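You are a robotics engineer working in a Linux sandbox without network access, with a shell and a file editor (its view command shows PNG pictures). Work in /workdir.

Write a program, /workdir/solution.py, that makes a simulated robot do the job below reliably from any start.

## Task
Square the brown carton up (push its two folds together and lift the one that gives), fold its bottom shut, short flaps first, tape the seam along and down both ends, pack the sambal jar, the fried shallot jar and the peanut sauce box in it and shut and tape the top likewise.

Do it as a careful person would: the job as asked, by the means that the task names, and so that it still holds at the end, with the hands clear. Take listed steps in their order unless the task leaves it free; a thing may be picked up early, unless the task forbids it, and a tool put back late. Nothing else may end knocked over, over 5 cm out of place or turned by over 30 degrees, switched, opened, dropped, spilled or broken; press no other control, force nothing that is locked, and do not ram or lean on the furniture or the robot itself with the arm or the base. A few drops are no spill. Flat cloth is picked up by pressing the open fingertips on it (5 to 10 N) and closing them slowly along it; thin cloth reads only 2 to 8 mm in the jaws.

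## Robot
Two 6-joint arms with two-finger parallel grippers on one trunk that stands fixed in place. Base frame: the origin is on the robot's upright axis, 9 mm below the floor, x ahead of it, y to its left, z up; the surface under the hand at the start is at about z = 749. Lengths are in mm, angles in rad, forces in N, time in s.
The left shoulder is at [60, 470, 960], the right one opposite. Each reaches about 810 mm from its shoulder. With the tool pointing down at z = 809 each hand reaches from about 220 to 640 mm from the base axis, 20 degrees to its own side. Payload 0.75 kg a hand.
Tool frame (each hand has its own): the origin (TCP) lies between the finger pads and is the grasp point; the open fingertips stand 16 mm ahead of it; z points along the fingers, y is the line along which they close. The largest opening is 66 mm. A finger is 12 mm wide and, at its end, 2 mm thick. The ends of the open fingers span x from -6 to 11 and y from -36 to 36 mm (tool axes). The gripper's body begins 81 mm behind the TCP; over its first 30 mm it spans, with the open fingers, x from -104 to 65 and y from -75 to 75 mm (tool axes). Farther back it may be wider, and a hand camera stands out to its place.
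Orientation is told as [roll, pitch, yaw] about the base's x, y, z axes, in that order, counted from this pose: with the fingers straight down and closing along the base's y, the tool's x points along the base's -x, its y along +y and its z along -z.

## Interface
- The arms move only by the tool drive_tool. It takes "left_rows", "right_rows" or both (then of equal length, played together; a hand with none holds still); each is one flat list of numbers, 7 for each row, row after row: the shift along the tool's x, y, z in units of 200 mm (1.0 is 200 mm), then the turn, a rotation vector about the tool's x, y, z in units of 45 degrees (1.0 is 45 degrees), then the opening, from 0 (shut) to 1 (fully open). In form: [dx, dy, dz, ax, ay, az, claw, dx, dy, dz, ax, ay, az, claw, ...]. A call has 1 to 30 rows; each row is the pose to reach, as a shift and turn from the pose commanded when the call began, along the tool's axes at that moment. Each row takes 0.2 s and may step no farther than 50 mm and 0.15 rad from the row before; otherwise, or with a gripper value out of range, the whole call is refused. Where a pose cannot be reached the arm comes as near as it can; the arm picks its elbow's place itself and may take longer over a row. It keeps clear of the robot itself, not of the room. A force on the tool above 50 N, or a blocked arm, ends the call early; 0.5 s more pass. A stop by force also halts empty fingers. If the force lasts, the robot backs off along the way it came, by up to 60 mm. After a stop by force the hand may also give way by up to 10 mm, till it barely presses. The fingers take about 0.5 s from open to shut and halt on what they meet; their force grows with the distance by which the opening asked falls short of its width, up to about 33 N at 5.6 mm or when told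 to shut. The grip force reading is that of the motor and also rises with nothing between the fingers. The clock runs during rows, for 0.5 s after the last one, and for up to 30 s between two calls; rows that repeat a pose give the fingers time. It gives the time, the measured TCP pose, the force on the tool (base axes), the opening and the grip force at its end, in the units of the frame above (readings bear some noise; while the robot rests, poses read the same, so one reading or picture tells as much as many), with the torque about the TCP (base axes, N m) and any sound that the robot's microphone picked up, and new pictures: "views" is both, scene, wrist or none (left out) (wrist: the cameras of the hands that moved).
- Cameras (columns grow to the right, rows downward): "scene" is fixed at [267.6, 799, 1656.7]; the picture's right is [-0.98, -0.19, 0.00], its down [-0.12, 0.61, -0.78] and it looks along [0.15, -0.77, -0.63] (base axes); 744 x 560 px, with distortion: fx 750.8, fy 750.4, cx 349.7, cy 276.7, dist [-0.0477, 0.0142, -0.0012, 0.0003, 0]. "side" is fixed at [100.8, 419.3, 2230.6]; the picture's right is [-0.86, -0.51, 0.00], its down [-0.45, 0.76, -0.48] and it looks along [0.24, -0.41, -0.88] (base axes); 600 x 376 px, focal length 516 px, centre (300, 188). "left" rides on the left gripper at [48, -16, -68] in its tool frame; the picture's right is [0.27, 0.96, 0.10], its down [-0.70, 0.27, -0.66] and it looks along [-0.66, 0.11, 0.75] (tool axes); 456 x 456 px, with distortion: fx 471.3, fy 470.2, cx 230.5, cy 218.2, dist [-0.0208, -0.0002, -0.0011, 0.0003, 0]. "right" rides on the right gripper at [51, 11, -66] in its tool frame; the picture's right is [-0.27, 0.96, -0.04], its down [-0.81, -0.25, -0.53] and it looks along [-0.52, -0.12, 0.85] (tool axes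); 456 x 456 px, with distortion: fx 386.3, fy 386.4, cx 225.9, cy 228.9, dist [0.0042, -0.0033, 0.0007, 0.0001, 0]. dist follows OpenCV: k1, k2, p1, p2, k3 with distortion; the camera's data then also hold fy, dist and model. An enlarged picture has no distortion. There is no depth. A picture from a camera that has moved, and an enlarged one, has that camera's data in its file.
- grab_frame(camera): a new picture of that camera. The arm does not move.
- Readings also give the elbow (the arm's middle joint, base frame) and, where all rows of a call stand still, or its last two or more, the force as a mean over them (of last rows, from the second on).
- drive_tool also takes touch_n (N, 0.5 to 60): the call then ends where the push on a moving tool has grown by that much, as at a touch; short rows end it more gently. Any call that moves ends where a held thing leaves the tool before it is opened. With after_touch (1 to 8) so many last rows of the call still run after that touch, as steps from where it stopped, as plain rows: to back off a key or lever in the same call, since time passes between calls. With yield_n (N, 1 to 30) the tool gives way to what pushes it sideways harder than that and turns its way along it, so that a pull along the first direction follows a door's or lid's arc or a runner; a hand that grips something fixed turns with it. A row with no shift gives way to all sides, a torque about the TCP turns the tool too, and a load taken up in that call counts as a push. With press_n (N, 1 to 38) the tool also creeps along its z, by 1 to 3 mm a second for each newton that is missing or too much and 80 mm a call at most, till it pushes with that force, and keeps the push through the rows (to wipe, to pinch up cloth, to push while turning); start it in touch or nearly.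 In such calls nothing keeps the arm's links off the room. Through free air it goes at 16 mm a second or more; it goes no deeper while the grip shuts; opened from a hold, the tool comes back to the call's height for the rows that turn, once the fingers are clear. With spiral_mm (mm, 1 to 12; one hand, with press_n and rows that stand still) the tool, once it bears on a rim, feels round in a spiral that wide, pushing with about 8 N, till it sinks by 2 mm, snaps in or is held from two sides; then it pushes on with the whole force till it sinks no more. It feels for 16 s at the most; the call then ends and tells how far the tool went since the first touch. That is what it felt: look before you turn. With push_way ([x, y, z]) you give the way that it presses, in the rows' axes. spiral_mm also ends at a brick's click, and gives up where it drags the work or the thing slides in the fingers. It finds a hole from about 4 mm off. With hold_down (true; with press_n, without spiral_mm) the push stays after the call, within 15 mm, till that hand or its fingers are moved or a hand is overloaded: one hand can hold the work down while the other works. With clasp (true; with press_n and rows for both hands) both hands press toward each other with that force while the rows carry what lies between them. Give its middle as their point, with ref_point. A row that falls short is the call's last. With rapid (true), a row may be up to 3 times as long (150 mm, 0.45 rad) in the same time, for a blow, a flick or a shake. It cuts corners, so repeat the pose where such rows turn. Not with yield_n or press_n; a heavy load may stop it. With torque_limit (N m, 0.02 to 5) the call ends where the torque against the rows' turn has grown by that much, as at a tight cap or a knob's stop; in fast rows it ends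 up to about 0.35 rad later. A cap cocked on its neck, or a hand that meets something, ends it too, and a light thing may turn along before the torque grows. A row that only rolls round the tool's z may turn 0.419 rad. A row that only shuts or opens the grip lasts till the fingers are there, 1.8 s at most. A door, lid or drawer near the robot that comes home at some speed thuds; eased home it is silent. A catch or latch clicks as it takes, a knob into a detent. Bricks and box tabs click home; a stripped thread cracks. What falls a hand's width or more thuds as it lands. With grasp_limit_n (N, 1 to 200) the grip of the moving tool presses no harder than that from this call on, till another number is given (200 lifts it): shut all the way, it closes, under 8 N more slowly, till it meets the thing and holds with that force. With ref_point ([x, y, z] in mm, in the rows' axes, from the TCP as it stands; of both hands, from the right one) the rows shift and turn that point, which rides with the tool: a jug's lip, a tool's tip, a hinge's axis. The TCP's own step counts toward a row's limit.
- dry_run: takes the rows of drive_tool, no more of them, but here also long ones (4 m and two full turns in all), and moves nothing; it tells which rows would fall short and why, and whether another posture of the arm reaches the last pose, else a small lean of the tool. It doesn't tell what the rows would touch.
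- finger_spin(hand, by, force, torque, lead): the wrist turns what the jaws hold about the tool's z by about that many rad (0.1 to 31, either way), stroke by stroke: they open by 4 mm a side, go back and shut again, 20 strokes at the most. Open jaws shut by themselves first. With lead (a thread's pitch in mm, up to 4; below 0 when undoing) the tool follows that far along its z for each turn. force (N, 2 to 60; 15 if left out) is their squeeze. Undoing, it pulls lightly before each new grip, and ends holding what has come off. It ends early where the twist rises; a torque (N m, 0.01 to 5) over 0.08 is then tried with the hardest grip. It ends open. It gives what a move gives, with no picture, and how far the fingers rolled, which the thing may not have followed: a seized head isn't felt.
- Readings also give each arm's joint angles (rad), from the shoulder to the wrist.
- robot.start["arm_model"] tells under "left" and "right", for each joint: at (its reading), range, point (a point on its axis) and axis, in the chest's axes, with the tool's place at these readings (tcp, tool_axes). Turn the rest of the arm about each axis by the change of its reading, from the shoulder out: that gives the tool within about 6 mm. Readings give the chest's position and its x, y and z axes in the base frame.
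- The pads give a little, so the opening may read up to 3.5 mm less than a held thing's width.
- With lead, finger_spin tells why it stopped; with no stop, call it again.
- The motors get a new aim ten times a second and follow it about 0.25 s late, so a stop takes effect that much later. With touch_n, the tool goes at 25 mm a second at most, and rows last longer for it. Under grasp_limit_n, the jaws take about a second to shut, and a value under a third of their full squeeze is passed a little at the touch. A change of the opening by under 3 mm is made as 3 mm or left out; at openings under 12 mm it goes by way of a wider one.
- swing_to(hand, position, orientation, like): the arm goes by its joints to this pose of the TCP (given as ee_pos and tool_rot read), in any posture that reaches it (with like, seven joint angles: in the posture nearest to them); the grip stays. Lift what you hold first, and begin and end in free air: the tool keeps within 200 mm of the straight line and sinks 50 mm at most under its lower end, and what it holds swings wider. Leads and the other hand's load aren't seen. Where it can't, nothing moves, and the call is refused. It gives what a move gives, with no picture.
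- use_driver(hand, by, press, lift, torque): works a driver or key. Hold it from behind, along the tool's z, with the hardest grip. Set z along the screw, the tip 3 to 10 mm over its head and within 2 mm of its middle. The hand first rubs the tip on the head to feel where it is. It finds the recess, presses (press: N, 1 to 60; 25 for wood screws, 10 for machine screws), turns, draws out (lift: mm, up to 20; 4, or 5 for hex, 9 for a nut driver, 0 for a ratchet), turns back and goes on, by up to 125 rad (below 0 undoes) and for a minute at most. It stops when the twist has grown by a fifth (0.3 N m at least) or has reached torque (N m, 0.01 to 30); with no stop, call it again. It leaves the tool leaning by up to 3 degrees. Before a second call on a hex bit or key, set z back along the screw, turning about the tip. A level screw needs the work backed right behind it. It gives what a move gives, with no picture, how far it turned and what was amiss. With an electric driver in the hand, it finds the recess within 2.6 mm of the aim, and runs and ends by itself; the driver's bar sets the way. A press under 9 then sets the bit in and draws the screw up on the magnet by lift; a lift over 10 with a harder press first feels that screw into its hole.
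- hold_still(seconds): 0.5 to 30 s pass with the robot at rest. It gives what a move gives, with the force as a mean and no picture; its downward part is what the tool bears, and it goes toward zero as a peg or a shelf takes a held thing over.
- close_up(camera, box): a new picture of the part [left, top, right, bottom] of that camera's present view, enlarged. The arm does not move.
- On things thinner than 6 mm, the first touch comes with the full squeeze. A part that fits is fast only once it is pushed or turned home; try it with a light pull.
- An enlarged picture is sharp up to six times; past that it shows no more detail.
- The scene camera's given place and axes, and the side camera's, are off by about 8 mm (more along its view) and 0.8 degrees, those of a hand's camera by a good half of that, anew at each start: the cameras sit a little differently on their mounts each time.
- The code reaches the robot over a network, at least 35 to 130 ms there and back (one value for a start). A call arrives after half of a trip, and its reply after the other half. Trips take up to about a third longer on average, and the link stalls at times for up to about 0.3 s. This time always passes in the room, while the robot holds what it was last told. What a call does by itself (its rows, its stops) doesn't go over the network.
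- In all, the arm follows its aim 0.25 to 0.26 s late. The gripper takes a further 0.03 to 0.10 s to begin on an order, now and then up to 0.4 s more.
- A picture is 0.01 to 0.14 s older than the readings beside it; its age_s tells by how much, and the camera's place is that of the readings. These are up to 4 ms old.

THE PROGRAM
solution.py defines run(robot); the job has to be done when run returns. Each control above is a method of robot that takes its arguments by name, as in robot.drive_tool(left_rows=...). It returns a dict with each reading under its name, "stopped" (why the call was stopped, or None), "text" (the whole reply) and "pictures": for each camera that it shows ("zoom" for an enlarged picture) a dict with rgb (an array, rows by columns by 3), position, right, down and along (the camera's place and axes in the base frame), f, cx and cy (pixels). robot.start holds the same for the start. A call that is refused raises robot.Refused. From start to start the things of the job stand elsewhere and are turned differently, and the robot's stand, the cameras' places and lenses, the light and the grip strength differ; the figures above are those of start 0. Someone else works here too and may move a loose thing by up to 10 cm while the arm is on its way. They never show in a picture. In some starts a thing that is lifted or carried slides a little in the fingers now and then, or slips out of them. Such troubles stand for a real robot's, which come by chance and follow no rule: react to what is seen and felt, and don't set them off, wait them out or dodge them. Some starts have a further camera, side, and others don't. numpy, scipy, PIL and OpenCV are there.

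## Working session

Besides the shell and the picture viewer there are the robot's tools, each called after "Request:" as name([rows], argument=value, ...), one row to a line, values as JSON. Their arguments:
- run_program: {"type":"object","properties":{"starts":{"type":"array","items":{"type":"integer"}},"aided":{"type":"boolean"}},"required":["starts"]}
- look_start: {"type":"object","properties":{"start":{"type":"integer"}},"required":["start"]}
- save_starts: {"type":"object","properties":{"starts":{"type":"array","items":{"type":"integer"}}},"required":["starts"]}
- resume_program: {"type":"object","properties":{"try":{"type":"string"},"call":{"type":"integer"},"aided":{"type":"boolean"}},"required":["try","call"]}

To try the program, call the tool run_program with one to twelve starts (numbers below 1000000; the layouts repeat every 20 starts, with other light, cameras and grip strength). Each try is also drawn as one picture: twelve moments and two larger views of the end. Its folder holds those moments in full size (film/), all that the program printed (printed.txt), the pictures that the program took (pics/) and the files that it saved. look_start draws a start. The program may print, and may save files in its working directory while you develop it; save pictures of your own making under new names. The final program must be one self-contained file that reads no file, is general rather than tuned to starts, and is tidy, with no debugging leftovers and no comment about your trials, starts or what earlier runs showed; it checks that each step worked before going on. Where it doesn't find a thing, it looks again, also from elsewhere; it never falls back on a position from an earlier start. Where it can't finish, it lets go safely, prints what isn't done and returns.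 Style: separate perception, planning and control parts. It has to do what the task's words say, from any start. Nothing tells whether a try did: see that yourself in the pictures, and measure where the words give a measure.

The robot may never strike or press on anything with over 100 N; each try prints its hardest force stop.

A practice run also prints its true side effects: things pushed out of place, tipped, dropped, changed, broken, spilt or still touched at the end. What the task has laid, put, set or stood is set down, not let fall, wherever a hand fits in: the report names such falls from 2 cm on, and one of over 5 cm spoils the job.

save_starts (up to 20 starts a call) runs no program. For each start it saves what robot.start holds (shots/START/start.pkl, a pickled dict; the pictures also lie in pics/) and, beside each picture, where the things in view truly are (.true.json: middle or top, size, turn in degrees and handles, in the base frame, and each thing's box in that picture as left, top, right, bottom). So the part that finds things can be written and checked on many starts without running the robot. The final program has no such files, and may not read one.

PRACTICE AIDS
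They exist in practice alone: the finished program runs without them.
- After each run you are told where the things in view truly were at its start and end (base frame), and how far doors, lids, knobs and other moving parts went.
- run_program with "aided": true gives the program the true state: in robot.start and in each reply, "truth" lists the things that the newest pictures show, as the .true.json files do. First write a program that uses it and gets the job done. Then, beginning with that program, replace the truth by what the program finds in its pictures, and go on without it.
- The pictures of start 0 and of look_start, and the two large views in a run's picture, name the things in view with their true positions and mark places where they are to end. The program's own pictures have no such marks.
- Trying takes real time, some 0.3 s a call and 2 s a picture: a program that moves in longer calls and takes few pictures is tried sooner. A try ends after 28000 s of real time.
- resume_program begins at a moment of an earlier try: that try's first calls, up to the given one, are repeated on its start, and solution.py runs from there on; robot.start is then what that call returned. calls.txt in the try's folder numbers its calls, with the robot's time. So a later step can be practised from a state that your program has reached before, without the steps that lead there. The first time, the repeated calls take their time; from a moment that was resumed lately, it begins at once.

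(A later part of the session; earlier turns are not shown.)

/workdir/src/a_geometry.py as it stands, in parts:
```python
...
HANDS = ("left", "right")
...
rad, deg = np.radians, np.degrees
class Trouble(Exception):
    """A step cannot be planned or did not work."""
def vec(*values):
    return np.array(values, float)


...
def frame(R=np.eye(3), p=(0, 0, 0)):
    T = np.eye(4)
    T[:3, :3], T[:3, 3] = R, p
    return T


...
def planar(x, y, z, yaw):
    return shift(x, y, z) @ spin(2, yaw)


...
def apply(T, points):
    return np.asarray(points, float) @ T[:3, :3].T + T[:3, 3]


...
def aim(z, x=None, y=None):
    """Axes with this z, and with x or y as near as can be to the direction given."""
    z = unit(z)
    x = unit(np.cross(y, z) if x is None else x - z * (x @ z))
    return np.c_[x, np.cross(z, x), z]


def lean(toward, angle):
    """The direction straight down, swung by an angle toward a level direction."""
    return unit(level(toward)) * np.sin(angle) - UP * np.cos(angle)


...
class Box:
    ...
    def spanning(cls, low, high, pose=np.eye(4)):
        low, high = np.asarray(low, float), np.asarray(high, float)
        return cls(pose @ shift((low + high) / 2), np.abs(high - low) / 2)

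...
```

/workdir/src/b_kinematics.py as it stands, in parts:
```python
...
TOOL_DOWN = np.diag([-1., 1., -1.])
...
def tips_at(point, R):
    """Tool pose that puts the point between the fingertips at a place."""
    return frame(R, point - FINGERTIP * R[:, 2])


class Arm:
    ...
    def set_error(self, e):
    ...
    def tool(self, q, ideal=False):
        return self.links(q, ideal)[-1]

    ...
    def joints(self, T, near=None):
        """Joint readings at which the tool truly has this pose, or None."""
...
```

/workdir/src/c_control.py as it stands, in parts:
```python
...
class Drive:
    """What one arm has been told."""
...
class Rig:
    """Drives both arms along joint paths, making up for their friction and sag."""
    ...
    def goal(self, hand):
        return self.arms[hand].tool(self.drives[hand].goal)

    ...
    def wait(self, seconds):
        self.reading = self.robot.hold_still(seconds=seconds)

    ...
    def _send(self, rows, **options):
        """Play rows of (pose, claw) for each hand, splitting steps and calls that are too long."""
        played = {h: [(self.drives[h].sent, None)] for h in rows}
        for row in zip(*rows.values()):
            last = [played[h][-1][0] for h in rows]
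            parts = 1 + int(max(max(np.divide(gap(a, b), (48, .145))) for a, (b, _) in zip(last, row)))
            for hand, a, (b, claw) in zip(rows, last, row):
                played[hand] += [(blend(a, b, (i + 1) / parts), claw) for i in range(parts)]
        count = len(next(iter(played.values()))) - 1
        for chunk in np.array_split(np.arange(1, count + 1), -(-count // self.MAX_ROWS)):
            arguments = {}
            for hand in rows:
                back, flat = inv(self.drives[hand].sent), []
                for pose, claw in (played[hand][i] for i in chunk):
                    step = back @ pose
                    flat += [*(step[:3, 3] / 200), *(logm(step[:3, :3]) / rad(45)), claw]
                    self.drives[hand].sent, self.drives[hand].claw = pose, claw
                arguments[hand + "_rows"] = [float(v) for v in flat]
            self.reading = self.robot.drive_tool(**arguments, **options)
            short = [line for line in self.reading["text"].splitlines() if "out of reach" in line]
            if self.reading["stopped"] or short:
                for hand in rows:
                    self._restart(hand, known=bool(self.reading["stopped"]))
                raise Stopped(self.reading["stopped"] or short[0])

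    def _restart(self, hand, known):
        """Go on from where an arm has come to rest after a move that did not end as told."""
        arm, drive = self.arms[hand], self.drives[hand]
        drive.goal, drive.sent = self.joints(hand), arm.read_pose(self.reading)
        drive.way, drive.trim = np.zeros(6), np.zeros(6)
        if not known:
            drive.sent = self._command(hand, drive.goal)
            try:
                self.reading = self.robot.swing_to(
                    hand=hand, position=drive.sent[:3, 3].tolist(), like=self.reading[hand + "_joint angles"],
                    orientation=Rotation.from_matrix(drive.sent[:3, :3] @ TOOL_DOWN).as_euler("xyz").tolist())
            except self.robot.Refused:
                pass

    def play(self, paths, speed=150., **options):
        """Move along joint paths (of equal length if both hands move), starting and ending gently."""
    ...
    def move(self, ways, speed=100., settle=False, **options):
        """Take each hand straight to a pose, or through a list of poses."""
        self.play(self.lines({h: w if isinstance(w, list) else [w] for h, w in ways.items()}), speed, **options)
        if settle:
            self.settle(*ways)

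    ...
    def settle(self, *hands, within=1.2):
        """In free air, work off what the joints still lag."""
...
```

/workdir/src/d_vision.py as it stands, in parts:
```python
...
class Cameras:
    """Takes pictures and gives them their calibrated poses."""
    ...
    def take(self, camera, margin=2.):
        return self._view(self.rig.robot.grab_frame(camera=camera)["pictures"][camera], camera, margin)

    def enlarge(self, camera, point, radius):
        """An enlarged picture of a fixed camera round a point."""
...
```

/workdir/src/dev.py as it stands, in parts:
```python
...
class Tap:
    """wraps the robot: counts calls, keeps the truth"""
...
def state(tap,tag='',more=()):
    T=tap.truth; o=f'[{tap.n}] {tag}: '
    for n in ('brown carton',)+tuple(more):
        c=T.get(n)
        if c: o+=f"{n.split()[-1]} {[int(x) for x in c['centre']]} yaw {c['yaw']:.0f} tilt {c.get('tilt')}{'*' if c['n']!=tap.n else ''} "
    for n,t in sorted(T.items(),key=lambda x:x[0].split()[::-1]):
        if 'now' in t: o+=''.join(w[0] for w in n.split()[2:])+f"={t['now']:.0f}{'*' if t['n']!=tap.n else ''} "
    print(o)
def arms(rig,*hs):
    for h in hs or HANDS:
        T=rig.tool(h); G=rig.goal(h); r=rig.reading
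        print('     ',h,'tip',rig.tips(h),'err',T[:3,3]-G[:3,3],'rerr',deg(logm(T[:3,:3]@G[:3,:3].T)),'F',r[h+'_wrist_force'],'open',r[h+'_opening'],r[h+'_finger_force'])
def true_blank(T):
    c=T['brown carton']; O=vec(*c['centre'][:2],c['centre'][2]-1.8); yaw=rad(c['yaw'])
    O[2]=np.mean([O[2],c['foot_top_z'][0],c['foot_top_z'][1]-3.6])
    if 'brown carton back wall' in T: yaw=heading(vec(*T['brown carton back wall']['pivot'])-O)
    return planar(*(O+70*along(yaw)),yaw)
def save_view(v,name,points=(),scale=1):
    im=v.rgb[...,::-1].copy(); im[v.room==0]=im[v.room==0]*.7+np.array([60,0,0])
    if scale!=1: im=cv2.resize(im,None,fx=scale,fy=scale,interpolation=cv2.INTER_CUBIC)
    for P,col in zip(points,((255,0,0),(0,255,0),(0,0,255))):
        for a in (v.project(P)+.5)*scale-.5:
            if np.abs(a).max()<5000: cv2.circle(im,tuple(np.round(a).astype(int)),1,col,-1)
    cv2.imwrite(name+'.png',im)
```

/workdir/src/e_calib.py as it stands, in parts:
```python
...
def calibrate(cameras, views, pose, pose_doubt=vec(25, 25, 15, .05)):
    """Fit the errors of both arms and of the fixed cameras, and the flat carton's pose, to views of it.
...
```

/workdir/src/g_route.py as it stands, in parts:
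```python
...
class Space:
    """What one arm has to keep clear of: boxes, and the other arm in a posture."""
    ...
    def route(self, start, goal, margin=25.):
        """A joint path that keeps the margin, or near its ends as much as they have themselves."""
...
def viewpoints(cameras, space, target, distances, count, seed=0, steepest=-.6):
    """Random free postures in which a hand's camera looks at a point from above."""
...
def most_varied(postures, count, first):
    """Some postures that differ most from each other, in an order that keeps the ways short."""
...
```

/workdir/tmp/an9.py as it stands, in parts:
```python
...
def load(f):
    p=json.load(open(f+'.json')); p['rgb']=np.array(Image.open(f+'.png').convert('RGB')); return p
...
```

```bash
cd /workdir && cat src/e_calib.py src/g_route.py src/dev.py exp/e4.py
```

```text
# ======================================================================================
# Perception: the flat carton, and calibration of arms and cameras on it
# ======================================================================================

class Blank:
    """The flat carton's upper outline. Its frame lies on the table under its middle, with x
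    from the short panel's fold to the long panel's."""

    TOP, HALF = 12., vec(170.5, 119.3)

    def __init__(self):
        def short(x, y):
            return x, y, 7.2 + .035 * (x + 170)

        def long(x, y):
            return x, y, self.TOP

        lines = [(short(-170.3, -42), short(-170.3, 42)), (long(170.5, 46), long(170.5, -46))]
        for corners in ([short(-167.2, 46), short(-167.2, 115.3), short(-32.8, 115.3), short(-32.8, 48)],
                        [long(-27.3, 50), long(-27.3, 119.3), long(167.2, 119.3), long(167.2, 50)]):
            mirrored = [(x, -y, z) for x, y, z in corners[::-1]]
            lines += [*itertools.pairwise(corners), *itertools.pairwise(mirrored)]
        self.points, self.tangents = segments(lines, 6)

    def edges(self, view, pose, reach):
        return Edges(view, apply(pose, self.points), self.tangents @ pose[:3, :3].T, reach, innermost=True)

    def agreement(self, view, pose):
        """How many outline points lie on edges of a view, and what share of those shown."""
        edges = self.edges(view, pose, 2.5)
        hits = edges.hits(apply(pose, self.points))
        return hits, hits / max(1, edges.shown.sum())

    def search(self, view, middle, half, yaws, scales, blur):
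        """Pixels of the outline's best match in a view, with the pose that it has there."""
        plan = Plan(middle + self.TOP * UP, half, 4.)
        _, pose, scale = plan.match(plan.edge_field(view, blur), edge_pattern(self.points, self.tangents), yaws, scales)
        pose = shift(-self.TOP * UP) @ pose
        return view.project(apply(pose, self.points * [scale, scale, 1])), pose

    def sight(self, view, pose, doubt):
        """Shift and turn a view until the carton at this pose lies on its edges; tells whether it does."""
        told, points, error = view.pose, apply(pose, self.points), np.zeros(6)

        def moved(v):
            view.pose = told @ nudge(v)
            return view

        for span, blur in ((12, 6), (4, 3.5)):
            pixels, _ = self.search(view, pose[:3, 3], (340, 340), heading(pose[:, 0]) + rad(np.linspace(-span, span, 9)),
                                    (.94, .97, 1., 1.03, 1.06), blur)
            error, _ = solve(lambda v: (moved(v).project(points) - pixels).ravel(), error, doubt, 30,
                             mean=np.zeros(6), rounds=3, trust=.005)
        for reach in (10, 7, 5, 3):
            edges = self.edges(view, pose, reach)
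            error, _ = solve(lambda v: moved(v) and edges.misses(points), error, doubt, reach / 6, mean=np.zeros(6))
        hits, share = self.agreement(view, pose)
        return hits > 70 and share > .6 and np.abs(error / doubt).max() < 4.5


BLANK = Blank()
FIXED_DOUBT = vec(8, 8, 14, .014, .014, .014)
HAND_DOUBT = vec(10, 10, 10, .06, .06, .06)


def find_blank(view, table):
    """Rough pose of the flat carton anywhere before the robot, or None."""
    told = view.pose
    _, pose = BLANK.search(view, vec(450, -150, table), (420, 640), rad(np.arange(0, 360, 3)), (1.,), 5)
    seen = BLANK.sight(view, pose, HAND_DOUBT)
    view.pose = told
    return pose if seen else None


def calibrate(cameras, views, pose, pose_doubt=vec(25, 25, 15, .05)):
    """Fit the errors of both arms and of the fixed cameras, and the flat carton's pose, to views of it.

    Gives that pose and the views that agree with the result.
    """
    arms, fixed = cameras.rig.arms, list(cameras.fix)
    scales = [pose_doubt, *[Arm.ERROR_SCALE] * 2, *[FIXED_DOUBT] * len(fixed)]
    scale, cuts = np.concatenate(scales), np.cumsum([len(s) for s in scales])[:-1]

    def adopt(unknowns):
        change, *errors = np.split(unknowns, cuts)
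        for hand, error in zip(HANDS, errors):
            arms[hand].set_error(error)
        cameras.fix.update(zip(fixed, errors[2:]))
        return pose @ planar(*change)

    def fit(unknowns, found, softness):
        def misses(v):
            points = apply(adopt(v), BLANK.points)
            return np.concatenate([cameras.place(e.view) and e.misses(points) for e in found])
        return solve(misses, unknowns, scale, softness, mean=0 * scale)[0]

    unknowns, good = 0 * scale, []
    for _ in range(3):
        now = adopt(unknowns)
        good = [v for v in views if cameras.place(v) in good or BLANK.sight(v, now, HAND_DOUBT)]
        if not good:
            break
        found = [BLANK.edges(v, now, 3) for v in good]
        for softness in (20, 3, .7):
            unknowns = fit(unknowns, found, softness)
        good = [v for v in views if BLANK.agreement(cameras.place(v), adopt(unknowns))[1] > .5]
        if len(good) == len(views):
            break
    if good:
        unknowns = fit(unknowns, [BLANK.edges(v, adopt(unknowns), 2.5) for v in good], .4)
    return adopt(unknowns), good


# ======================================================================================
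# Planning: clearance and routes through free air
# ======================================================================================

ROOM = [Box.spanning((-400, -700, 0), (182, 700, 838)),          # the robot's own trunk
        Box.spanning((-900, -2000, 0), (-130, 2000, 3000)),
        Box.spanning((-900, -2000, 1480), (2000, 2000, 3000)),
        Box.spanning((-900, -2000, 0), (2000, -870, 3000)),
        Box.spanning((-900, 870, 0), (2000, 2000, 3000))]


class Space:
    """What one arm has to keep clear of: boxes, and the other arm in a posture."""

    ARM_GAP = 15.

    def __init__(self, rig, hand, boxes, other=None, opening=None, held=None):
        self.arm, drive, rest = rig.arms[hand], rig.drives[hand], rig.drives[OTHER[hand]]
        self.boxes = ROOM + list(boxes)
        self.opening = rig.opening(hand) if opening is None else opening
        self.held = drive.held if held is None else held
        centres, radii = rig.arms[OTHER[hand]].spheres(rest.goal if other is None else other,
                                                       rig.opening(OTHER[hand]), rest.held)
        self.other = centres[0], radii + self.ARM_GAP

    def clearances(self, postures):
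        """For each posture, how far each of the arm's spheres is from anything."""
        centres, radii = self.arm.spheres(postures, self.opening, self.held)
        others, sizes = self.other
        square = (centres ** 2).sum(-1)[..., None] - 2 * centres @ others.T + (others ** 2).sum(-1)
        nearest = (np.sqrt(np.maximum(square, 0)) - sizes).min(-1)
        for box in self.boxes:
            nearest = np.minimum(nearest, box.distance(centres))
        return nearest - radii

    def clearance(self, postures):
        return self.clearances(postures).min()

    def route(self, start, goal, margin=25.):
        """A joint path that keeps the margin, or near its ends as much as they have themselves."""
        ends = np.array([start, goal])
        at_ends = self.clearances(ends)
        places = self.arm.spheres(ends, self.opening, self.held)[0]
        weights = vec(600, 600, 450, 250, 300, 150) + (0 if self.held is None else 100)

        def line(a, b):
            return np.linspace(a, b, int(norm((b - a) * weights) / 22) + 2)

        def free(a, b):
            path = line(a, b)
            for postures in (path[4::8], path):
                if len(postures):
                    centres = self.arm.spheres(postures, self.opening, self.held)[0]
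                    need = np.minimum(*(c - 1.5 + .2 * norm(centres - p) for c, p in zip(at_ends, places)))
                    if (self.clearances(postures) < np.minimum(need, margin)).any():
                        return False
                    if not self.arm.unfolded(postures).all():
                        return False
            return True

        corners = [start, goal] if free(start, goal) else self._search(start, goal, free, weights)
        return np.concatenate([line(a, b) for a, b in itertools.pairwise(corners)])

    def _search(self, start, goal, free, weights):
        """Corners of a free path, from two random trees grown toward each other."""
        random = np.random.default_rng(0)
        spread = vec(.5, .7, .7, .8, .7, .6)
        low = np.maximum(np.minimum(start, goal) - spread, np.maximum(self.arm.low + .05, [-9, -9, .4, -9, -9, -9]))
        high = np.minimum(np.maximum(start, goal) + spread, self.arm.high - .05)
        low[4] = max(low[4], min(.25, start[4], goal[4]))
        trees = [[[start]], [[goal]]]
        for tree in trees:
            pose = self.arm.tool(tree[0][0])
            for away, distance in itertools.product((UP, -pose[:3, 2]), (50, 120)):
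                q = self.arm.joints(shift(distance * away) @ pose, tree[0][0])
                if q is not None and free(tree[0][0], q):
                    tree.append(tree[0] + [q])

        def nearest(tree, q):
            return min(tree, key=lambda branch: norm((branch[-1] - q) * weights))

        for turn in range(2500):
            target = random.uniform(low, high)
            branch = nearest(trees[turn % 2], target)
            q = branch[-1] + (target - branch[-1]) * min(1, random.uniform(40, 300) / norm((target - branch[-1]) * weights))
            if not free(branch[-1], q):
                continue
            trees[turn % 2].append(branch + [q])
            meeting = nearest(trees[1 - turn % 2], q)
            if free(q, meeting[-1]):
                corners = (branch + [q] + meeting[::-1])[::-1 if turn % 2 else 1]
                for _ in range(50):
                    (i, a), (j, b) = (divmod(t, 1) for t in np.sort(random.uniform(0, len(corners) - 1, 2)))
                    i, j = int(i), int(j)
                    a, b = (corners[k] + t * (corners[k + 1] - corners[k]) for k, t in ((i, a), (j, b)))
                    if i < j and free(a, b):
                        corners = corners[:i + 1] + [a, b] + corners[j + 1:]
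                return corners
        raise Trouble(f"the {self.arm.hand} arm finds no free way")


def viewpoints(cameras, space, target, distances, count, seed=0, steepest=-.6):
    """Random free postures in which a hand's camera looks at a point from above."""
    random, arm, found = np.random.default_rng(seed), space.arm, []
    back = inv(cameras.mount(arm.hand))
    for _ in range(60 * count):
        ray = unit(random.normal(size=3))
        if ray[2] > steepest:
            continue
        camera = frame(aim(ray, x=random.normal(size=3)), target - random.uniform(*distances) * ray)
        q = arm.joints(camera @ spin(0, -.1) @ back)
        if q is not None and arm.leeway(q) > .12 and abs(q[3]) < 1.7 and abs(q[5]) < 2.2 \
                and arm.unfolded(q) and space.clearance(q) > 45:
            found.append(q)
            if len(found) == count:
                break
    return np.reshape(found, (-1, 6))


def most_varied(postures, count, first):
    """Some postures that differ most from each other, in an order that keeps the ways short."""
    weights = vec(1.5, 1.5, 1.5, 1, 1.5, .7)
    chosen = list(postures[:1])
    while len(chosen) < min(count, len(postures)):
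        chosen.append(max(postures, key=lambda q: norm((np.array(chosen) - q) * weights).min()))
    tour = [first]
    while chosen:
        tour.append(chosen.pop(int(np.argmin(norm(np.array(chosen) - tour[-1])))))
    return tour[1:]


# ---------------- development helpers ----------------
import pickle, time, sys, os
np.set_printoptions(precision=2, suppress=True, linewidth=200)
class Tap:
    """wraps the robot: counts calls, keeps the truth"""
    def __init__(s,robot,n=0):
        s._r=robot; s.n=n; s.truth={}; s.start=robot.start; s.Refused=robot.Refused; s._note(robot.start)
    def _note(s,r):
        for t in r.get('truth',[]): s.truth[t['name']]=dict(t,n=s.n)
        odd=[l for l in r['text'].split('\n') if not l.startswith(('left_','right_','chest','time','stops so far')) and 'joints allow' not in l and 'times; it has' not in l and l]
        if odd: print('  !!',s.n,odd)
    def __getattr__(s,name):
        f=getattr(s._r,name)
        def call(**kw):
            s.n+=1; r=f(**kw); s._note(r); return r
        return call
def state(tap,tag='',more=()):
    T=tap.truth; o=f'[{tap.n}] {tag}: '
    for n in ('brown carton',)+tuple(more):
        c=T.get(n)
        if c: o+=f"{n.split()[-1]} {[int(x) for x in c['centre']]} yaw {c['yaw']:.0f} tilt {c.get('tilt')}{'*' if c['n']!=tap.n else ''} "
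    for n,t in sorted(T.items(),key=lambda x:x[0].split()[::-1]):
        if 'now' in t: o+=''.join(w[0] for w in n.split()[2:])+f"={t['now']:.0f}{'*' if t['n']!=tap.n else ''} "
    print(o)
def arms(rig,*hs):
    for h in hs or HANDS:
        T=rig.tool(h); G=rig.goal(h); r=rig.reading
        print('     ',h,'tip',rig.tips(h),'err',T[:3,3]-G[:3,3],'rerr',deg(logm(T[:3,:3]@G[:3,:3].T)),'F',r[h+'_wrist_force'],'open',r[h+'_opening'],r[h+'_finger_force'])
def true_blank(T):
    c=T['brown carton']; O=vec(*c['centre'][:2],c['centre'][2]-1.8); yaw=rad(c['yaw'])
    O[2]=np.mean([O[2],c['foot_top_z'][0],c['foot_top_z'][1]-3.6])
    if 'brown carton back wall' in T: yaw=heading(vec(*T['brown carton back wall']['pivot'])-O)
    return planar(*(O+70*along(yaw)),yaw)
def save_view(v,name,points=(),scale=1):
    im=v.rgb[...,::-1].copy(); im[v.room==0]=im[v.room==0]*.7+np.array([60,0,0])
    if scale!=1: im=cv2.resize(im,None,fx=scale,fy=scale,interpolation=cv2.INTER_CUBIC)
    for P,col in zip(points,((255,0,0),(0,255,0),(0,0,255))):
        for a in (v.project(P)+.5)*scale-.5:
            if np.abs(a).max()<5000: cv2.circle(im,tuple(np.round(a).astype(int)),1,col,-1)
    cv2.imwrite(name+'.png',im)
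def run(robot):
    robot=Tap(robot); rig=Rig(robot); cams=Cameras(rig,robot.start); t0=time.time()
    unknown=[Box.spanning((150,-1200,0),(1500,900,850)),Box.spanning((620,-800,0),(1500,400,1040)),Box.spanning((700,-1200,0),(1500,900,2040))]
    home={h:rig.arms[h].joints(frame(TOOL_DOWN,(300,s*640,1060))) for h,s in zip(HANDS,(1,-1))}
    def go(h,q): rig.play({h:Space(rig,h,unknown).route(rig.drives[h].goal,q)},220)
    for h in HANDS: go(h,home[h]); arms(rig,h)
    views=[cams.take(c) for c in cams.wide]
    poses=[find_blank(v,741) for v in views]; tb=true_blank(robot.truth)
    for p in poses: print('found',None if p is None else (p[:3,3]-tb[:3,3],deg(heading(p[:,0])-heading(tb[:,0]))),time.time()-t0)
    pose=[p for p in poses if p is not None][0]
    views=[cams.enlarge(c,pose[:3,3],260) for c in cams.wide]
    for h in HANDS:
        vp=viewpoints(cams,Space(rig,h,unknown),pose[:3,3],(330,560),60,steepest=-.55); print(h,len(vp),time.time()-t0)
        for q in most_varied(vp,7,home[h]):
            go(h,q); arms(rig,h); views.append(cams.take(h,6))
        n=robot.n; rig.settle(h); print('settle',robot.n-n); arms(rig,h)
        go(h,home[h])
    print(time.time()-t0)
    pose,good=calibrate(cams,views,pose); print(time.time()-t0,len(good),len(views))
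    print('pose',pose[:3,3]-tb[:3,3],deg(heading(pose[:,0])-heading(tb[:,0])))
    for h in HANDS: e=rig.arms[h].error; print(h,deg(e[:6]),e[6:9],deg(e[9:12]),e[12:15],deg(e[15:18]),e[18:20],deg(e[20:]))
    print([(v.camera,*np.round(BLANK.agreement(cams.place(v),pose),2).tolist()) for v in views])
    for i,v in enumerate(views): save_view(v,f'v{i:02}',[apply(pose,BLANK.points)])
```

Request:
run_program(starts=[3,14], aided=true)

```text
start 3: the program ran to its end; ended at 84 s after 45 calls; force stops 0; side effects: none; picture: runs/007_start3/film.png
truly, at the start (base frame, mm): brown carton middle [388.0, 18.0, 748.0], turned -61.0 degrees; sambal jar middle [327.0, 201.0, 783.0], turned -98.0 degrees; brown carton inside top [351.0, -2.0, 819.0], turned -61.0 degrees; fried shallot jar middle [276.0, 249.0, 783.0], turned -99.0 degrees; peanut sauce box middle [472.0, 241.0, 766.0], turned 111.0 degrees; brown carton front bottom flap middle [314.0, -23.0, 748.0], turned to 0.0 degrees (shut 90.0, open 0.0); brown carton left bottom flap middle [303.0, 6.0, 754.0], turned to 0.0 degrees (shut 90.0, open 0.0); brown carton back bottom flap middle [382.0, -145.0, 757.0], turned to 0.0 degrees (shut 90.0, open 0.0); brown carton left wall middle [373.0, 44.0, 754.0], turned to 2.0 degrees (shut 90.0, open 0.0); brown carton back wall middle [455.0, -105.0, 757.0], turned to 178.0 degrees (shut 90.0, open 0.0); brown carton left top flap middle [443.0, 83.0, 754.0], turned to 0.0 degrees (shut 90.0, open 0.0); brown carton front top flap middle [461.0, 58.0, 748.0], turned to 0.0 degrees (shut 90.0, open 0.0); brown carton back top flap middle [529.0, -64.0, 757.0], turned to 0.0 degrees (shut 90.0, open 0.0); red tape gun middle [492.0,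 -331.0, 775.0], turned 65.0 degrees; checked tea towel middle [552.0, 524.0, 769.0], its own corners [[517.0, 593.0, 747.0], [633.0, 598.0, 747.0], [559.0, 464.0, 747.0], [419.0, 485.0, 747.0]], 21% lying open; carton leaflet middle [752.0, -10.0, 879.0], turned -82.0 degrees
truly, at the end (base frame, mm): brown carton middle [388.0, 18.0, 748.0], turned -61.0 degrees; sambal jar middle [327.0, 201.0, 783.0], turned -98.0 degrees; brown carton inside top [351.0, -2.0, 819.0], turned -61.0 degrees; fried shallot jar middle [276.0, 249.0, 783.0], turned -99.0 degrees; peanut sauce box middle [472.0, 241.0, 766.0], turned 111.0 degrees; checked tea towel middle [552.0, 524.0, 769.0], its own corners [[517.0, 593.0, 747.0], [633.0, 598.0, 747.0], [559.0, 464.0, 747.0], [419.0, 485.0, 747.0]], 21% lying open
truly, parts that move: brown carton front bottom flap turns from 90 (shut) to 0 (open) degrees: 0 at the start, 0 to 0 on the way, 0 at the end; brown carton left bottom flap turns from 90 (shut) to 0 (open) degrees: 0 at the start, 0 to 0 on the way, 0 at the end; brown carton back bottom flap turns from 90 (shut) to 0 (open) degrees: 0 at the start, 0 to 0 on the way, 0 at the end; brown carton left wall turns from 90 (shut) to 0 (open) degrees: 2 at the start, 2 to 2 on the way, 2 at the end; brown carton back wall turns from 90 (shut) to 0 (open) degrees: 178 at the start, 178 to 178 on the way, 178 at the end; brown carton left top flap turns from 90 (shut) to 0 (open) degrees: 0 at the start, 0 to 0 on the way, 0 at the end; brown carton front top flap turns from 90 (shut) to 0 (open) degrees: 0 at the start, 0 to 0 on the way, 0 at the end; brown carton back top flap turns from 90 (shut) to 0 (open) degrees: 0 at the start, 0 to 0 on the way, 0 at the end
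 ['taken']
      left tip [ 285.18  -18.54 1130.82] err [-2.    0.17 10.96] rerr [-0.81 -1.08 -0.1 ] F [5.7, -11.5, 3.6] open 66.0 0.1
  !! 17 ['taken']
      left tip [486.18 134.   972.78] err [ 1.75  0.4  10.61] rerr [-0.44 -1.05 -0.39] F [1.1, -0.6, 3.3] open 66.0 0.1
  !! 19 ['taken']
      left tip [ 328.85  121.15 1050.16] err [2.25 0.59 7.51] rerr [-0.89 -0.72  0.23] F [6.6, -4.3, 2.3] open 66.0 0.1
  !! 21 ['taken']
settle 4
      left tip [ 325.04  119.45 1043.19] err [-1.35 -1.11  0.71] rerr [-0.25 -0.44 -0.59] F [4.6, -8.4, 0.8] open 66.0 0.0
right 60 34.30707621574402
      right tip [ 326.65 -212.16 1055.79] err [-0.52 -0.33  6.29] rerr [ 1.16 -1.07 -0.42] F [-6.7, -3.8, -4.6] open 66.0 0.1
  !! 28 ['taken']
      right tip [ 374.74 -190.41  961.4 ] err [1.21 1.12 9.47] rerr [ 1.33 -1.05  0.  ] F [5.7, 8.0, 0.1] open 66.0 0.0
  !! 30 ['taken']
      right tip [ 130.09 -126.53 1090.48] err [-0.44 -2.09  6.5 ] rerr [ 1.32 -0.87 -0.01] F [-2.8, 7.4, -0.1] open 66.0 0.0
  !! 32 ['taken']
      right tip [ 165.82   35.11 1015.13] err [ 0.12  0.58 12.39] rerr [ 1.37 -0.75 -0.13] F [1.3, -13.2, -0.5] open 66.0 0.0
  !! 34 ['taken']
      right tip [ 356.04  -78.03 1006.15] err [ 0.06  0.7  13.22] rerr [ 1.39 -0.98 -0.08] F [-8.0, -16.7, -5.0] open 66.0 0.1
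  !! 36 ['taken']
      right tip [ 329.81    4.82 1052.96] err [-0.74  0.09 12.89] rerr [ 1.24 -1.02  0.1 ] F [6.2, 10.3, 3.1] open 66.0 0.1
  !! 38 ['taken']
      right tip [ 340.72 -163.5  1051.94] err [ 0.8  -0.38  9.22] rerr [ 1.06 -1.2  -0.01] F [7.0, 4.4, -1.0] open 66.0 0.2
  !! 40 ['taken']
settle 4
      right tip [ 340.35 -163.24 1043.92] err [0.57 0.05 1.58] rerr [-0.02  0.05 -0.17] F [0.6, 0.4, -5.1] open 66.0 0.0
59.434202432632446
66.7821159362793 16 16
pose [ 2.33  4.31 -0.48] 0.30350075639010393
left [-2.49 -0.02  0.22  8.72 -0.51 -3.39] [ 0.35 -2.59  1.51] [ 0.81 -0.31 -0.02] [2.1  2.57 5.77] [ 0.05  0.19 -0.  ] [-0.25 -0.08] [ 0.19 -0.19  0.02 -0.05]
right [ 0.41 -0.59 -0.27 -0.52 -0.65 -0.64] [ 0.31  2.04 -0.81] [-0.08  0.57  0.  ] [-1.42 -0.91  3.62] [-0.12 -0.23 -0.  ] [-0.26  0.33] [ 0.05 -0.06  0.13 -0.  ]
[('scene', 210.0, 0.93), ('side', 222.0, 0.99), ('left', 143.0, 0.91), ('left', 175.0, 0.97), ('left', 161.0, 0.98), ('left', 162.0, 0.99), ('left', 166.0, 0.97), ('left', 128.0, 0.9), ('left', 164.0, 0.91), ('right', 175.0, 0.99), ('right', 156.0, 0.99), ('right', 197.0, 1.0), ('right', 195.0, 0.99), ('right', 130.0, 1.0), ('right', 176.0, 1.0), ('right', 169.0, 0.97)]

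start 14: the program ran to its end; ended at 77 s after 41 calls; force stops 0; side effects: none; picture: runs/007_start14/film.png
truly, at the start (base frame, mm): brown carton middle [390.0, -155.0, 745.0], turned 3.0 degrees; sambal jar middle [391.0, 184.0, 779.0], turned -125.0 degrees; brown carton inside top [393.0, -198.0, 816.0], turned 3.0 degrees; fried shallot jar middle [335.0, 94.0, 779.0], turned -96.0 degrees; peanut sauce box middle [435.0, 120.0, 764.0], turned -151.0 degrees; brown carton left top flap middle [356.0, -77.0, 751.0], turned to 0.0 degrees (shut 90.0, open 0.0); brown carton front top flap middle [386.0, -72.0, 745.0], turned to 0.0 degrees (shut 90.0, open 0.0); brown carton left bottom flap middle [365.0, -237.0, 751.0], turned to 0.0 degrees (shut 90.0, open 0.0); brown carton front bottom flap middle [395.0, -239.0, 745.0], turned to 0.0 degrees (shut 90.0, open 0.0); brown carton left wall middle [360.0, -157.0, 751.0], turned to 2.0 degrees (shut 90.0, open 0.0); brown carton back top flap middle [525.0, -64.0, 753.0], turned to 0.0 degrees (shut 90.0, open 0.0); brown carton back bottom flap middle [535.0, -231.0, 753.0], turned to 0.0 degrees (shut 90.0, open 0.0); brown carton back wall middle [530.0, -148.0, 753.0], turned to 178.0 degrees (shut 90.0, open 0.0); red tape gun middle [365.0, -541.0, 772.0], turned 52.0 degrees
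truly, at the end (base frame, mm): brown carton middle [390.0, -155.0, 745.0], turned 3.0 degrees; sambal jar middle [391.0, 184.0, 779.0], turned -125.0 degrees; brown carton inside top [393.0, -198.0, 816.0], turned 3.0 degrees; fried shallot jar middle [335.0, 94.0, 779.0], turned -96.0 degrees; peanut sauce box middle [435.0, 120.0, 764.0], turned -151.0 degrees; red tape gun middle [365.0, -541.0, 772.0], turned 52.0 degrees
truly, parts that move: brown carton left top flap turns from 90 (shut) to 0 (open) degrees: 0 at the start, 0 to 0 on the way, 0 at the end; brown carton front top flap turns from 90 (shut) to 0 (open) degrees: 0 at the start, 0 to 0 on the way, 0 at the end; brown carton left bottom flap turns from 90 (shut) to 0 (open) degrees: 0 at the start, 0 to 0 on the way, 0 at the end; brown carton front bottom flap turns from 90 (shut) to 0 (open) degrees: 0 at the start, 0 to 0 on the way, 0 at the end; brown carton left wall turns from 90 (shut) to 0 (open) degrees: 2 at the start, 2 to 2 on the way, 2 at the end; brown carton back top flap turns from 90 (shut) to 0 (open) degrees: 0 at the start, 0 to 0 on the way, 0 at the end; brown carton back bottom flap turns from 90 (shut) to 0 (open) degrees: 0 at the start, 0 to 0 on the way, 0 at the end; brown carton back wall turns from 90 (shut) to 0 (open) degrees: 178 at the start, 178 to 178 on the way, 178 at the end
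ken']
      left tip [ 175.62  -92.92 1006.85] err [ 0.27 -0.46 14.11] rerr [-1.66 -0.89 -0.19] F [3.3, 17.9, -0.8] open 65.9 0.0
  !! 16 ['taken']
      left tip [ 326.48 -121.39 1098.62] err [-2.37  2.2  26.78] rerr [-2.42 -1.4   0.  ] F [-4.3, 8.2, -5.8] open 65.9 0.1
  !! 19 ['taken']
      left tip [ 485.58  211.79 1001.2 ] err [ 0.65  0.34 10.63] rerr [-1.01 -1.17 -0.26] F [10.2, -2.2, -2.3] open 65.9 0.1
  !! 21 ['taken']
settle 1
      left tip [485.32 212.01 990.15] err [ 0.45  0.44 -0.07] rerr [-0.12  0.33  0.12] F [-0.7, 1.3, 3.0] open 65.9 0.1
right 60 32.53257203102112
      right tip [ 263.91 -448.57  996.61] err [ 1.61 -0.01  2.43] rerr [ 0.37 -1.19 -0.19] F [5.3, -4.6, 0.9] open 65.9 0.0
  !! 25 ['taken']
      right tip [ 477.23 -273.78 1057.22] err [ 1.67 -0.46  9.46] rerr [ 0.84 -1.14 -0.28] F [-10.2, -5.0, -5.4] open 65.9 0.1
  !! 27 ['taken']
      right tip [278.64 -39.1  997.31] err [ 0.98 -0.4   8.11] rerr [ 0.64 -0.95 -0.15] F [-0.9, -16.6, -0.4] open 65.9 0.0
  !! 29 ['taken']
      right tip [ 149.83 -187.59  990.06] err [2.78 0.76 5.15] rerr [ 0.75 -0.86 -0.39] F [-1.7, 9.5, -2.0] open 65.9 0.1
  !! 31 ['taken']
      right tip [ 276.31 -283.95  991.4 ] err [2.06 2.24 6.13] rerr [ 0.68 -1.15 -0.03] F [0.9, 6.6, 0.8] open 65.9 0.1
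  !! 33 ['taken']
      right tip [ 317.86 -136.25  982.38] err [0.37 1.66 7.5 ] rerr [ 0.71 -1.08 -0.03] F [-5.8, -6.4, -3.0] open 65.9 0.1
  !! 36 ['taken']
      right tip [ 518.69 -249.5  1133.25] err [ 0.04 -0.94 10.93] rerr [ 0.67 -1.12 -0.02] F [-16.9, -1.9, -8.6] open 65.9 0.1
  !! 38 ['taken']
settle 2
      right tip [ 517.92 -248.98 1122.52] err [-0.46 -0.24  0.33] rerr [-0.16  0.13 -0.07] F [3.0, 0.2, 3.9] open 65.9 0.1
55.36227774620056
60.80914568901062 16 16
pose [-0.07  0.56 -0.34] 0.34646889694154176
left [-1.38  0.74 -0.09  5.14  1.09 -7.1 ] [ 0.69 -3.8   1.73] [ 0.47 -0.76 -0.01] [ 1.83 -2.69  2.51] [-0.26  0.45 -0.  ] [-0.28  0.32] [ 0.13 -0.13  0.08  0.06]
right [ 1.21 -0.07 -0.19 -3.57  0.02  0.64] [-0.28  2.74 -1.18] [-0.19  0.12  0.01] [ 6.07  0.98 -1.33] [ 0.21 -0.01  0.  ] [0.29 0.1 ] [-0.15  0.06 -0.03  0.  ]
[('scene', 211.0, 0.94), ('side', 225.0, 1.0), ('left', 209.0, 0.99), ('left', 199.0, 1.0), ('left', 141.0, 0.99), ('left', 158.0, 0.98), ('left', 152.0, 0.94), ('left', 175.0, 0.94), ('left', 195.0, 0.99), ('right', 214.0, 0.95), ('right', 169.0, 1.0), ('right', 180.0, 0.99), ('right', 182.0, 0.91), ('right', 162.0, 0.92), ('right', 147.0, 0.94), ('right', 186.0, 0.99)]
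```

```bash
cd /workdir && python3 - <<'E'
import re
p='src/c_control.py'; s=open(p).read()
s=s.replace('''    def _restart(self, hand, known):
        """Go on from where an arm has come to rest after a move that did not end as told."""''','''    def restart(self, hand, known=False):
        """Go on from where an arm has come to rest; unless its commanded pose is known to be that, command it anew."""''').replace('self._restart(','self.restart(')
open(p,'w').write(s)
p='src/dev.py'; s=open(p).read()
s=s.replace("'stops so far'))","'stops so far','taken'))")
s+='''
UNKNOWN=[Box.spanning((150,-1200,0),(1500,900,850)),Box.spanning((620,-800,0),(1500,400,1040)),Box.spanning((700,-1200,0),(1500,900,2040))]
def dump(robot,rig,cams,**extra):
    d=dict(n=robot.n,start=robot.start,truth=robot.truth,err={h:rig.arms[h].error for h in HANDS},fix=cams.fix,drives={h:vars(rig.drives[h]) for h in HANDS},extra=extra)
    pickle.dump(d,open(f'state{robot.n}.pkl','wb')); print('STATE',robot.n)
def restore(robot,path):
    d=pickle.load(open('/workdir/runs/'+path,'rb')); now=robot.start
    robot=Tap(robot,d['n']); robot.truth={**d['truth'],**robot.truth}; robot.start=d['start']
    rig=Rig(robot); cams=Cameras(rig,robot.start); rig.reading=now; cams.fix=d['fix']
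    for h in HANDS: rig.arms[h].set_error(d['err'][h]); rig.drives[h]=Drive(**d['drives'][h])
    return robot,rig,cams,d['extra']
def prelude(robot):
    robot=Tap(robot); rig=Rig(robot); cams=Cameras(rig,robot.start)
    for h in HANDS: rig.restart(h)
    home={h:rig.arms[h].joints(frame(TOOL_DOWN,(300,s*640,1060))) for h,s in zip(HANDS,(1,-1))}
    def go(h,q): rig.play({h:Space(rig,h,UNKNOWN).route(rig.drives[h].goal,q)},220)
    for h in HANDS: go(h,home[h])
    cams.take('side'); tb=true_blank(robot.truth)
    views=[cams.enlarge(c,tb[:3,3],260) for c in cams.wide]; E=[]
    for h in HANDS:
        vp=viewpoints(cams,Space(rig,h,UNKNOWN),tb[:3,3],(330,560),60,steepest=-.55)
        for q in most_varied(vp,7,home[h]):
            go(h,q); E.append(np.r_[rig.tool(h)[:3,3]-rig.goal(h)[:3,3],deg(rig.joints(h)-q)]); views.append(cams.take(h,6))
        go(h,home[h])
    print('tracking mean',np.mean(E,0),'sd',np.std(E,0))
    pose,good=calibrate(cams,views,tb,vec(.3,.3,.3,.001)); print('calibrated',len(good),len(views))
    cams.take('side'); dump(robot,rig,cams,blank=pose)
    return robot,rig,cams,dict(blank=pose)
def true_boxes(T,table,skip=()):
    out=[Box.spanning((150,-1200,0),(1500,900,table))]
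    for n,t in T.items():
        if n in skip or 'brown' in n or 'size' not in t or 'centre' not in t: continue
        out.append(Box(planar(*t['centre'],rad(t.get('yaw',0))),vec(*t['size'])/2))
    return out
def goto(rig,h,T,boxes,speed=200):
    q=rig.arms[h].joints(T)
    if q is None: raise Trouble(f'{h} no IK')
    rig.play({h:Space(rig,h,boxes).route(rig.drives[h].goal,q)},speed)
'''
open(p,'w').write(s)
E
cat > exp/e5.py <<'E'
def run(robot):
    robot,rig,cams,x=prelude(robot); B=x['blank']; u,v=B[:3,0],B[:3,1]; table=B[2,3]
    for n,t in robot.truth.items(): print(n,{k:w for k,w in t.items() if k not in('box','name','n')})
E
cat > b.sh <<'E'
#!/bin/bash
cd /workdir; ./mk.sh src/a_geometry.py src/b_kinematics.py src/c_control.py src/d_vision.py src/e_calib.py src/g_route.py src/dev.py "$@"
E
chmod +x b.sh; ./b.sh exp/e5.py
```

```text
(no output)
```

Request:
run_program(starts=[3], aided=true)

```text
start 3: the program ran to its end; ended at 90 s after 40 calls; force stops 0; side effects: none; picture: runs/008_start3/film.png
truly, at the start (base frame, mm): brown carton middle [388.0, 18.0, 748.0], turned -61.0 degrees; sambal jar middle [327.0, 201.0, 783.0], turned -98.0 degrees; brown carton inside top [351.0, -2.0, 819.0], turned -61.0 degrees; fried shallot jar middle [276.0, 249.0, 783.0], turned -99.0 degrees; peanut sauce box middle [472.0, 241.0, 766.0], turned 111.0 degrees; brown carton front bottom flap middle [314.0, -23.0, 748.0], turned to 0.0 degrees (shut 90.0, open 0.0); brown carton left bottom flap middle [303.0, 6.0, 754.0], turned to 0.0 degrees (shut 90.0, open 0.0); brown carton back bottom flap middle [382.0, -145.0, 757.0], turned to 0.0 degrees (shut 90.0, open 0.0); brown carton left wall middle [373.0, 44.0, 754.0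], turned to 2.0 degrees (shut 90.0, open 0.0); brown carton back wall middle [455.0, -105.0, 757.0], turned to 178.0 degrees (shut 90.0, open 0.0); brown carton left top flap middle [443.0, 83.0, 754.0], turned to 0.0 degrees (shut 90.0, open 0.0); brown carton front top flap middle [461.0, 58.0, 748.0], turned to 0.0 degrees (shut 90.0, open 0.0); brown carton back top flap middle [529.0, -64.0, 757.0], turned to 0.0 degrees (shut 90.0, open 0.0); red tape gun middle [492.0, -331.0, 775.0], turned 65.0 degrees; checked tea towel middle [552.0, 524.0, 769.0], its own corners [[517.0, 593.0, 747.0], [633.0, 598.0, 747.0], [559.0, 464.0, 747.0], [419.0, 485.0, 747.0]], 21% lying open; carton leaflet middle [752.0, -10.0, 879.0], turned -82.0 degrees
truly, at the end (base frame, mm): brown carton middle [388.0, 18.0, 748.0], turned -61.0 degrees; sambal jar middle [327.0, 201.0, 783.0], turned -98.0 degrees; brown carton inside top [351.0, -2.0, 819.0], turned -61.0 degrees; fried shallot jar middle [276.0, 249.0, 783.0], turned -99.0 degrees; peanut sauce box middle [472.0, 241.0, 766.0], turned 111.0 degrees; checked tea towel middle [552.0, 524.0, 769.0], its own corners [[517.0, 593.0, 747.0], [633.0, 598.0, 747.0], [559.0, 464.0, 747.0], [419.0, 485.0, 747.0]], 21% lying open
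truly, parts that move: brown carton front bottom flap turns from 90 (shut) to 0 (open) degrees: 0 at the start, 0 to 0 on the way, 0 at the end; brown carton left bottom flap turns from 90 (shut) to 0 (open) degrees: 0 at the start, 0 to 0 on the way, 0 at the end; brown carton back bottom flap turns from 90 (shut) to 0 (open) degrees: 0 at the start, 0 to 0 on the way, 0 at the end; brown carton left wall turns from 90 (shut) to 0 (open) degrees: 2 at the start, 2 to 2 on the way, 2 at the end; brown carton back wall turns from 90 (shut) to 0 (open) degrees: 178 at the start, 178 to 178 on the way, 178 at the end; brown carton left top flap turns from 90 (shut) to 0 (open) degrees: 0 at the start, 0 to 0 on the way, 0 at the end; brown carton front top flap turns from 90 (shut) to 0 (open) degrees: 0 at the start, 0 to 0 on the way, 0 at the end; brown carton back top flap turns from 90 (shut) to 0 (open) degrees: 0 at the start, 0 to 0 on the way, 0 at the end
lot jar {'centre': [276.0, 249.0, 783.0], 'size': [54.0, 54.0, 74.0], 'yaw': -99.0, 'tilt': 0, 'foot_top_z': [746.0, 820.0]}
peanut sauce box {'centre': [472.0, 241.0, 766.0], 'size': [79.0, 46.0, 40.0], 'yaw': 111.0, 'tilt': 0, 'foot_top_z': [746.0, 786.0]}
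brown carton front bottom flap {'centre': [314.0, -23.0, 748.0], 'handles': [[275.0, -7.0, 748.0]], 'moves': 'turns', 'axis': [-0.48, 0.88, 0.0], 'pivot': [346.0, -5.0, 748.0], 'now': 0.0, 'shut_open': [90.0, 0.0]}
brown carton left bottom flap {'centre': [303.0, 6.0, 754.0], 'handles': [[290.0, -27.0, 755.0]], 'moves': 'turns', 'axis': [0.48, -0.88, 0.03], 'pivot': [335.0, 23.0, 754.0], 'now': 0.0, 'shut_open': [90.0, 0.0]}
brown carton back bottom flap {'centre': [382.0, -145.0, 757.0], 'handles': [[373.0, -187.0, 757.0]], 'moves': 'turns', 'axis': [0.48, -0.88, 0.0], 'pivot': [413.0, -128.0, 757.0], 'now': 0.0, 'shut_open': [90.0, 0.0]}
brown carton left wall {'centre': [373.0, 44.0, 754.0], 'moves': 'turns', 'axis': [-0.88, -0.48, 0.0], 'pivot': [407.0, -17.0, 755.0], 'now': 2.0, 'shut_open': [90.0, 0.0]}
brown carton back wall {'centre': [455.0, -105.0, 757.0], 'moves': 'turns', 'axis': [-0.88, -0.48, 0.0], 'pivot': [503.0, -192.0, 755.0], 'now': 178.0, 'shut_open': [90.0, 0.0]}
brown carton left top flap {'centre': [443.0, 83.0, 754.0], 'handles': [[467.0, 96.0, 754.0]], 'moves': 'turns', 'axis': [-0.48, 0.88, -0.03], 'pivot': [412.0, 66.0, 754.0], 'now': 0.0, 'shut_open': [90.0, 0.0]}
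brown carton front top flap {'centre': [461.0, 58.0, 748.0], 'handles': [[485.0, 71.0, 748.0]], 'moves': 'turns', 'axis': [0.48, -0.88, 0.0], 'pivot': [430.0, 41.0, 748.0], 'now': 0.0, 'shut_open': [90.0, 0.0]}
brown carton back top flap {'centre': [529.0, -64.0, 757.0], 'handles': [[553.0, -51.0, 757.0]], 'moves': 'turns', 'axis': [-0.48, 0.88, 0.0], 'pivot': [497.0, -82.0, 757.0], 'now': 0.0, 'shut_open': [90.0, 0.0]}
red tape gun {'centre': [492.0, -331.0, 775.0], 'size': [307.0, 125.0, 58.0], 'yaw': 65.0, 'tilt': 0, 'foot_top_z': [746.0, 804.0], 'handles': [[468.0, -423.0, 775.0]]}
checked tea towel {'centre': [552.0, 524.0, 769.0], 'corners': [[419.0, 485.0, 747.0], [500.0, 422.0, 749.0], [661.0, 569.0, 768.0], [614.0, 621.0, 747.0]], 'top_z': 821.0, 'own_corners': [[517.0, 593.0, 747.0], [633.0, 598.0, 747.0], [559.0, 464.0, 747.0], [419.0, 485.0, 747.0]], 'lies_open': 0.21}
carton leaflet {'centre': [752.0, -10.0, 879.0], 'size': [420.0, 193.0, 265.0], 'yaw': -82.0, 'tilt': 0, 'foot_top_z': [746.0, 1011.0]}
```

```bash
cd /workdir && head -c 900 runs/008_start3/printed.txt; ls runs/008_start3; tail -3 runs/008_start3/calls.txt | cut -c1-200
cat > exp/e6.py <<'E'
def run(robot):
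    robot,rig,cams,x=restore(robot,'008_start3/state40.pkl'); B=x['blank']; u,v=B[:3,0],B[:3,1]; table=B[2,3]
    boxes=true_boxes(robot.truth,table)
    P=lambda a,b,c: apply(B,(a-70,b,c))
    RL=aim(lean(u,rad(5)),x=-u); RR=aim(lean(-u,rad(20)),x=u)
    for h,R,a in (('left',RL,-114),('right',RR,256)):
        for s in (1,-1):
            q=rig.arms[h].joints(tips_at(P(a,0,40),R@np.diag([s,s,1]))); print(h,s,q)
    RL=RL@np.diag([-1,-1,1]) if rig.arms['left'].joints(tips_at(P(-114,0,40),RL)) is None else RL
    goto(rig,'left',tips_at(P(-114,0,40),RL),boxes); goto(rig,'right',tips_at(P(256,0,40),RR),boxes)
    rig.settle(*HANDS); arms(rig)
    rig.move({'left':tips_at(P(-114,0,6),RL),'right':tips_at(P(256,0,7),RR)},50,settle=True); arms(rig)
    rig.move({'left':tips_at(P(-112,0,-1),RL)},30); arms(rig); state(robot,'down'); dump(robot,rig,cams,**x,RL=RL,RR=RR)
    save_view(cams.enlarge('scene',P(70,0,30),220),'a0')
    for a,z in ((246,7),(240,7),(236,8),(234,14),(232,25),(228,40),(220,60),(205,85),(185,105),(160,120),(135,125),(110,125),(90,122)):
        rig.move({'right':tips_at(P(a,0,z),RR)},50); state(robot,f'{a},{z}'); arms(rig,'right')
        if a in(232,185,110): save_view(cams.enlarge('scene',P(70,0,30),220),f'a{a}')
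    arms(rig)
    rig.move({'right':tips_at(P(190,0,160),RR)},50); state(robot,'released')
    rig.wait(5); state(robot,'5s')
    rig.wait(20); state(robot,'25s')
E
./b.sh exp/e6.py
```

```text
tracking mean [-0.15 -0.44  0.63 -0.01 -0.14  0.13 -0.24  0.02  0.17] sd [0.89 0.79 0.97 0.15 0.29 0.46 0.31 0.33 0.33]
calibrated 16 16
STATE 40
brown carton {'centre': [388.0, 18.0, 748.0], 'size': [200.0, 96.0, 4.0], 'yaw': -61.0, 'tilt': 0, 'foot_top_z': [746.0, 749.0]}
sambal jar {'centre': [327.0, 201.0, 783.0], 'size': [54.0, 54.0, 74.0], 'yaw': -98.0, 'tilt': 0, 'foot_top_z': [746.0, 820.0]}
brown carton inside {'top': [351.0, -2.0, 819.0], 'size': [188.0, 128.0], 'yaw': -61.0}
fried shallot jar {'centre': [276.0, 249.0, 783.0], 'size': [54.0, 54.0, 74.0], 'yaw': -99.0, 'tilt': 0, 'foot_top_z': [746.0, 820.0]}
peanut sauce box {'centre': [472.0, 241.0, 766.0], 'size': [79.0, 46.0, 40.0], 'yaw': 111.0, 'tilt': 0, 'foot_top_z': [746.0, 786.0]}
brown carton front bottom flap {'centre': [314.0, -23.0, 748.0], 'handles': [[275.0, -7.0, 748.0]], 'moves': 'turns', 'axis': [-0.48, 0.88, calls.txt
film
film.png
pics
printed.txt
solution.py
state40.pkl
38 77.2 s grab_frame
39 81.9 s drive_tool
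40 89.8 s grab_frame
```

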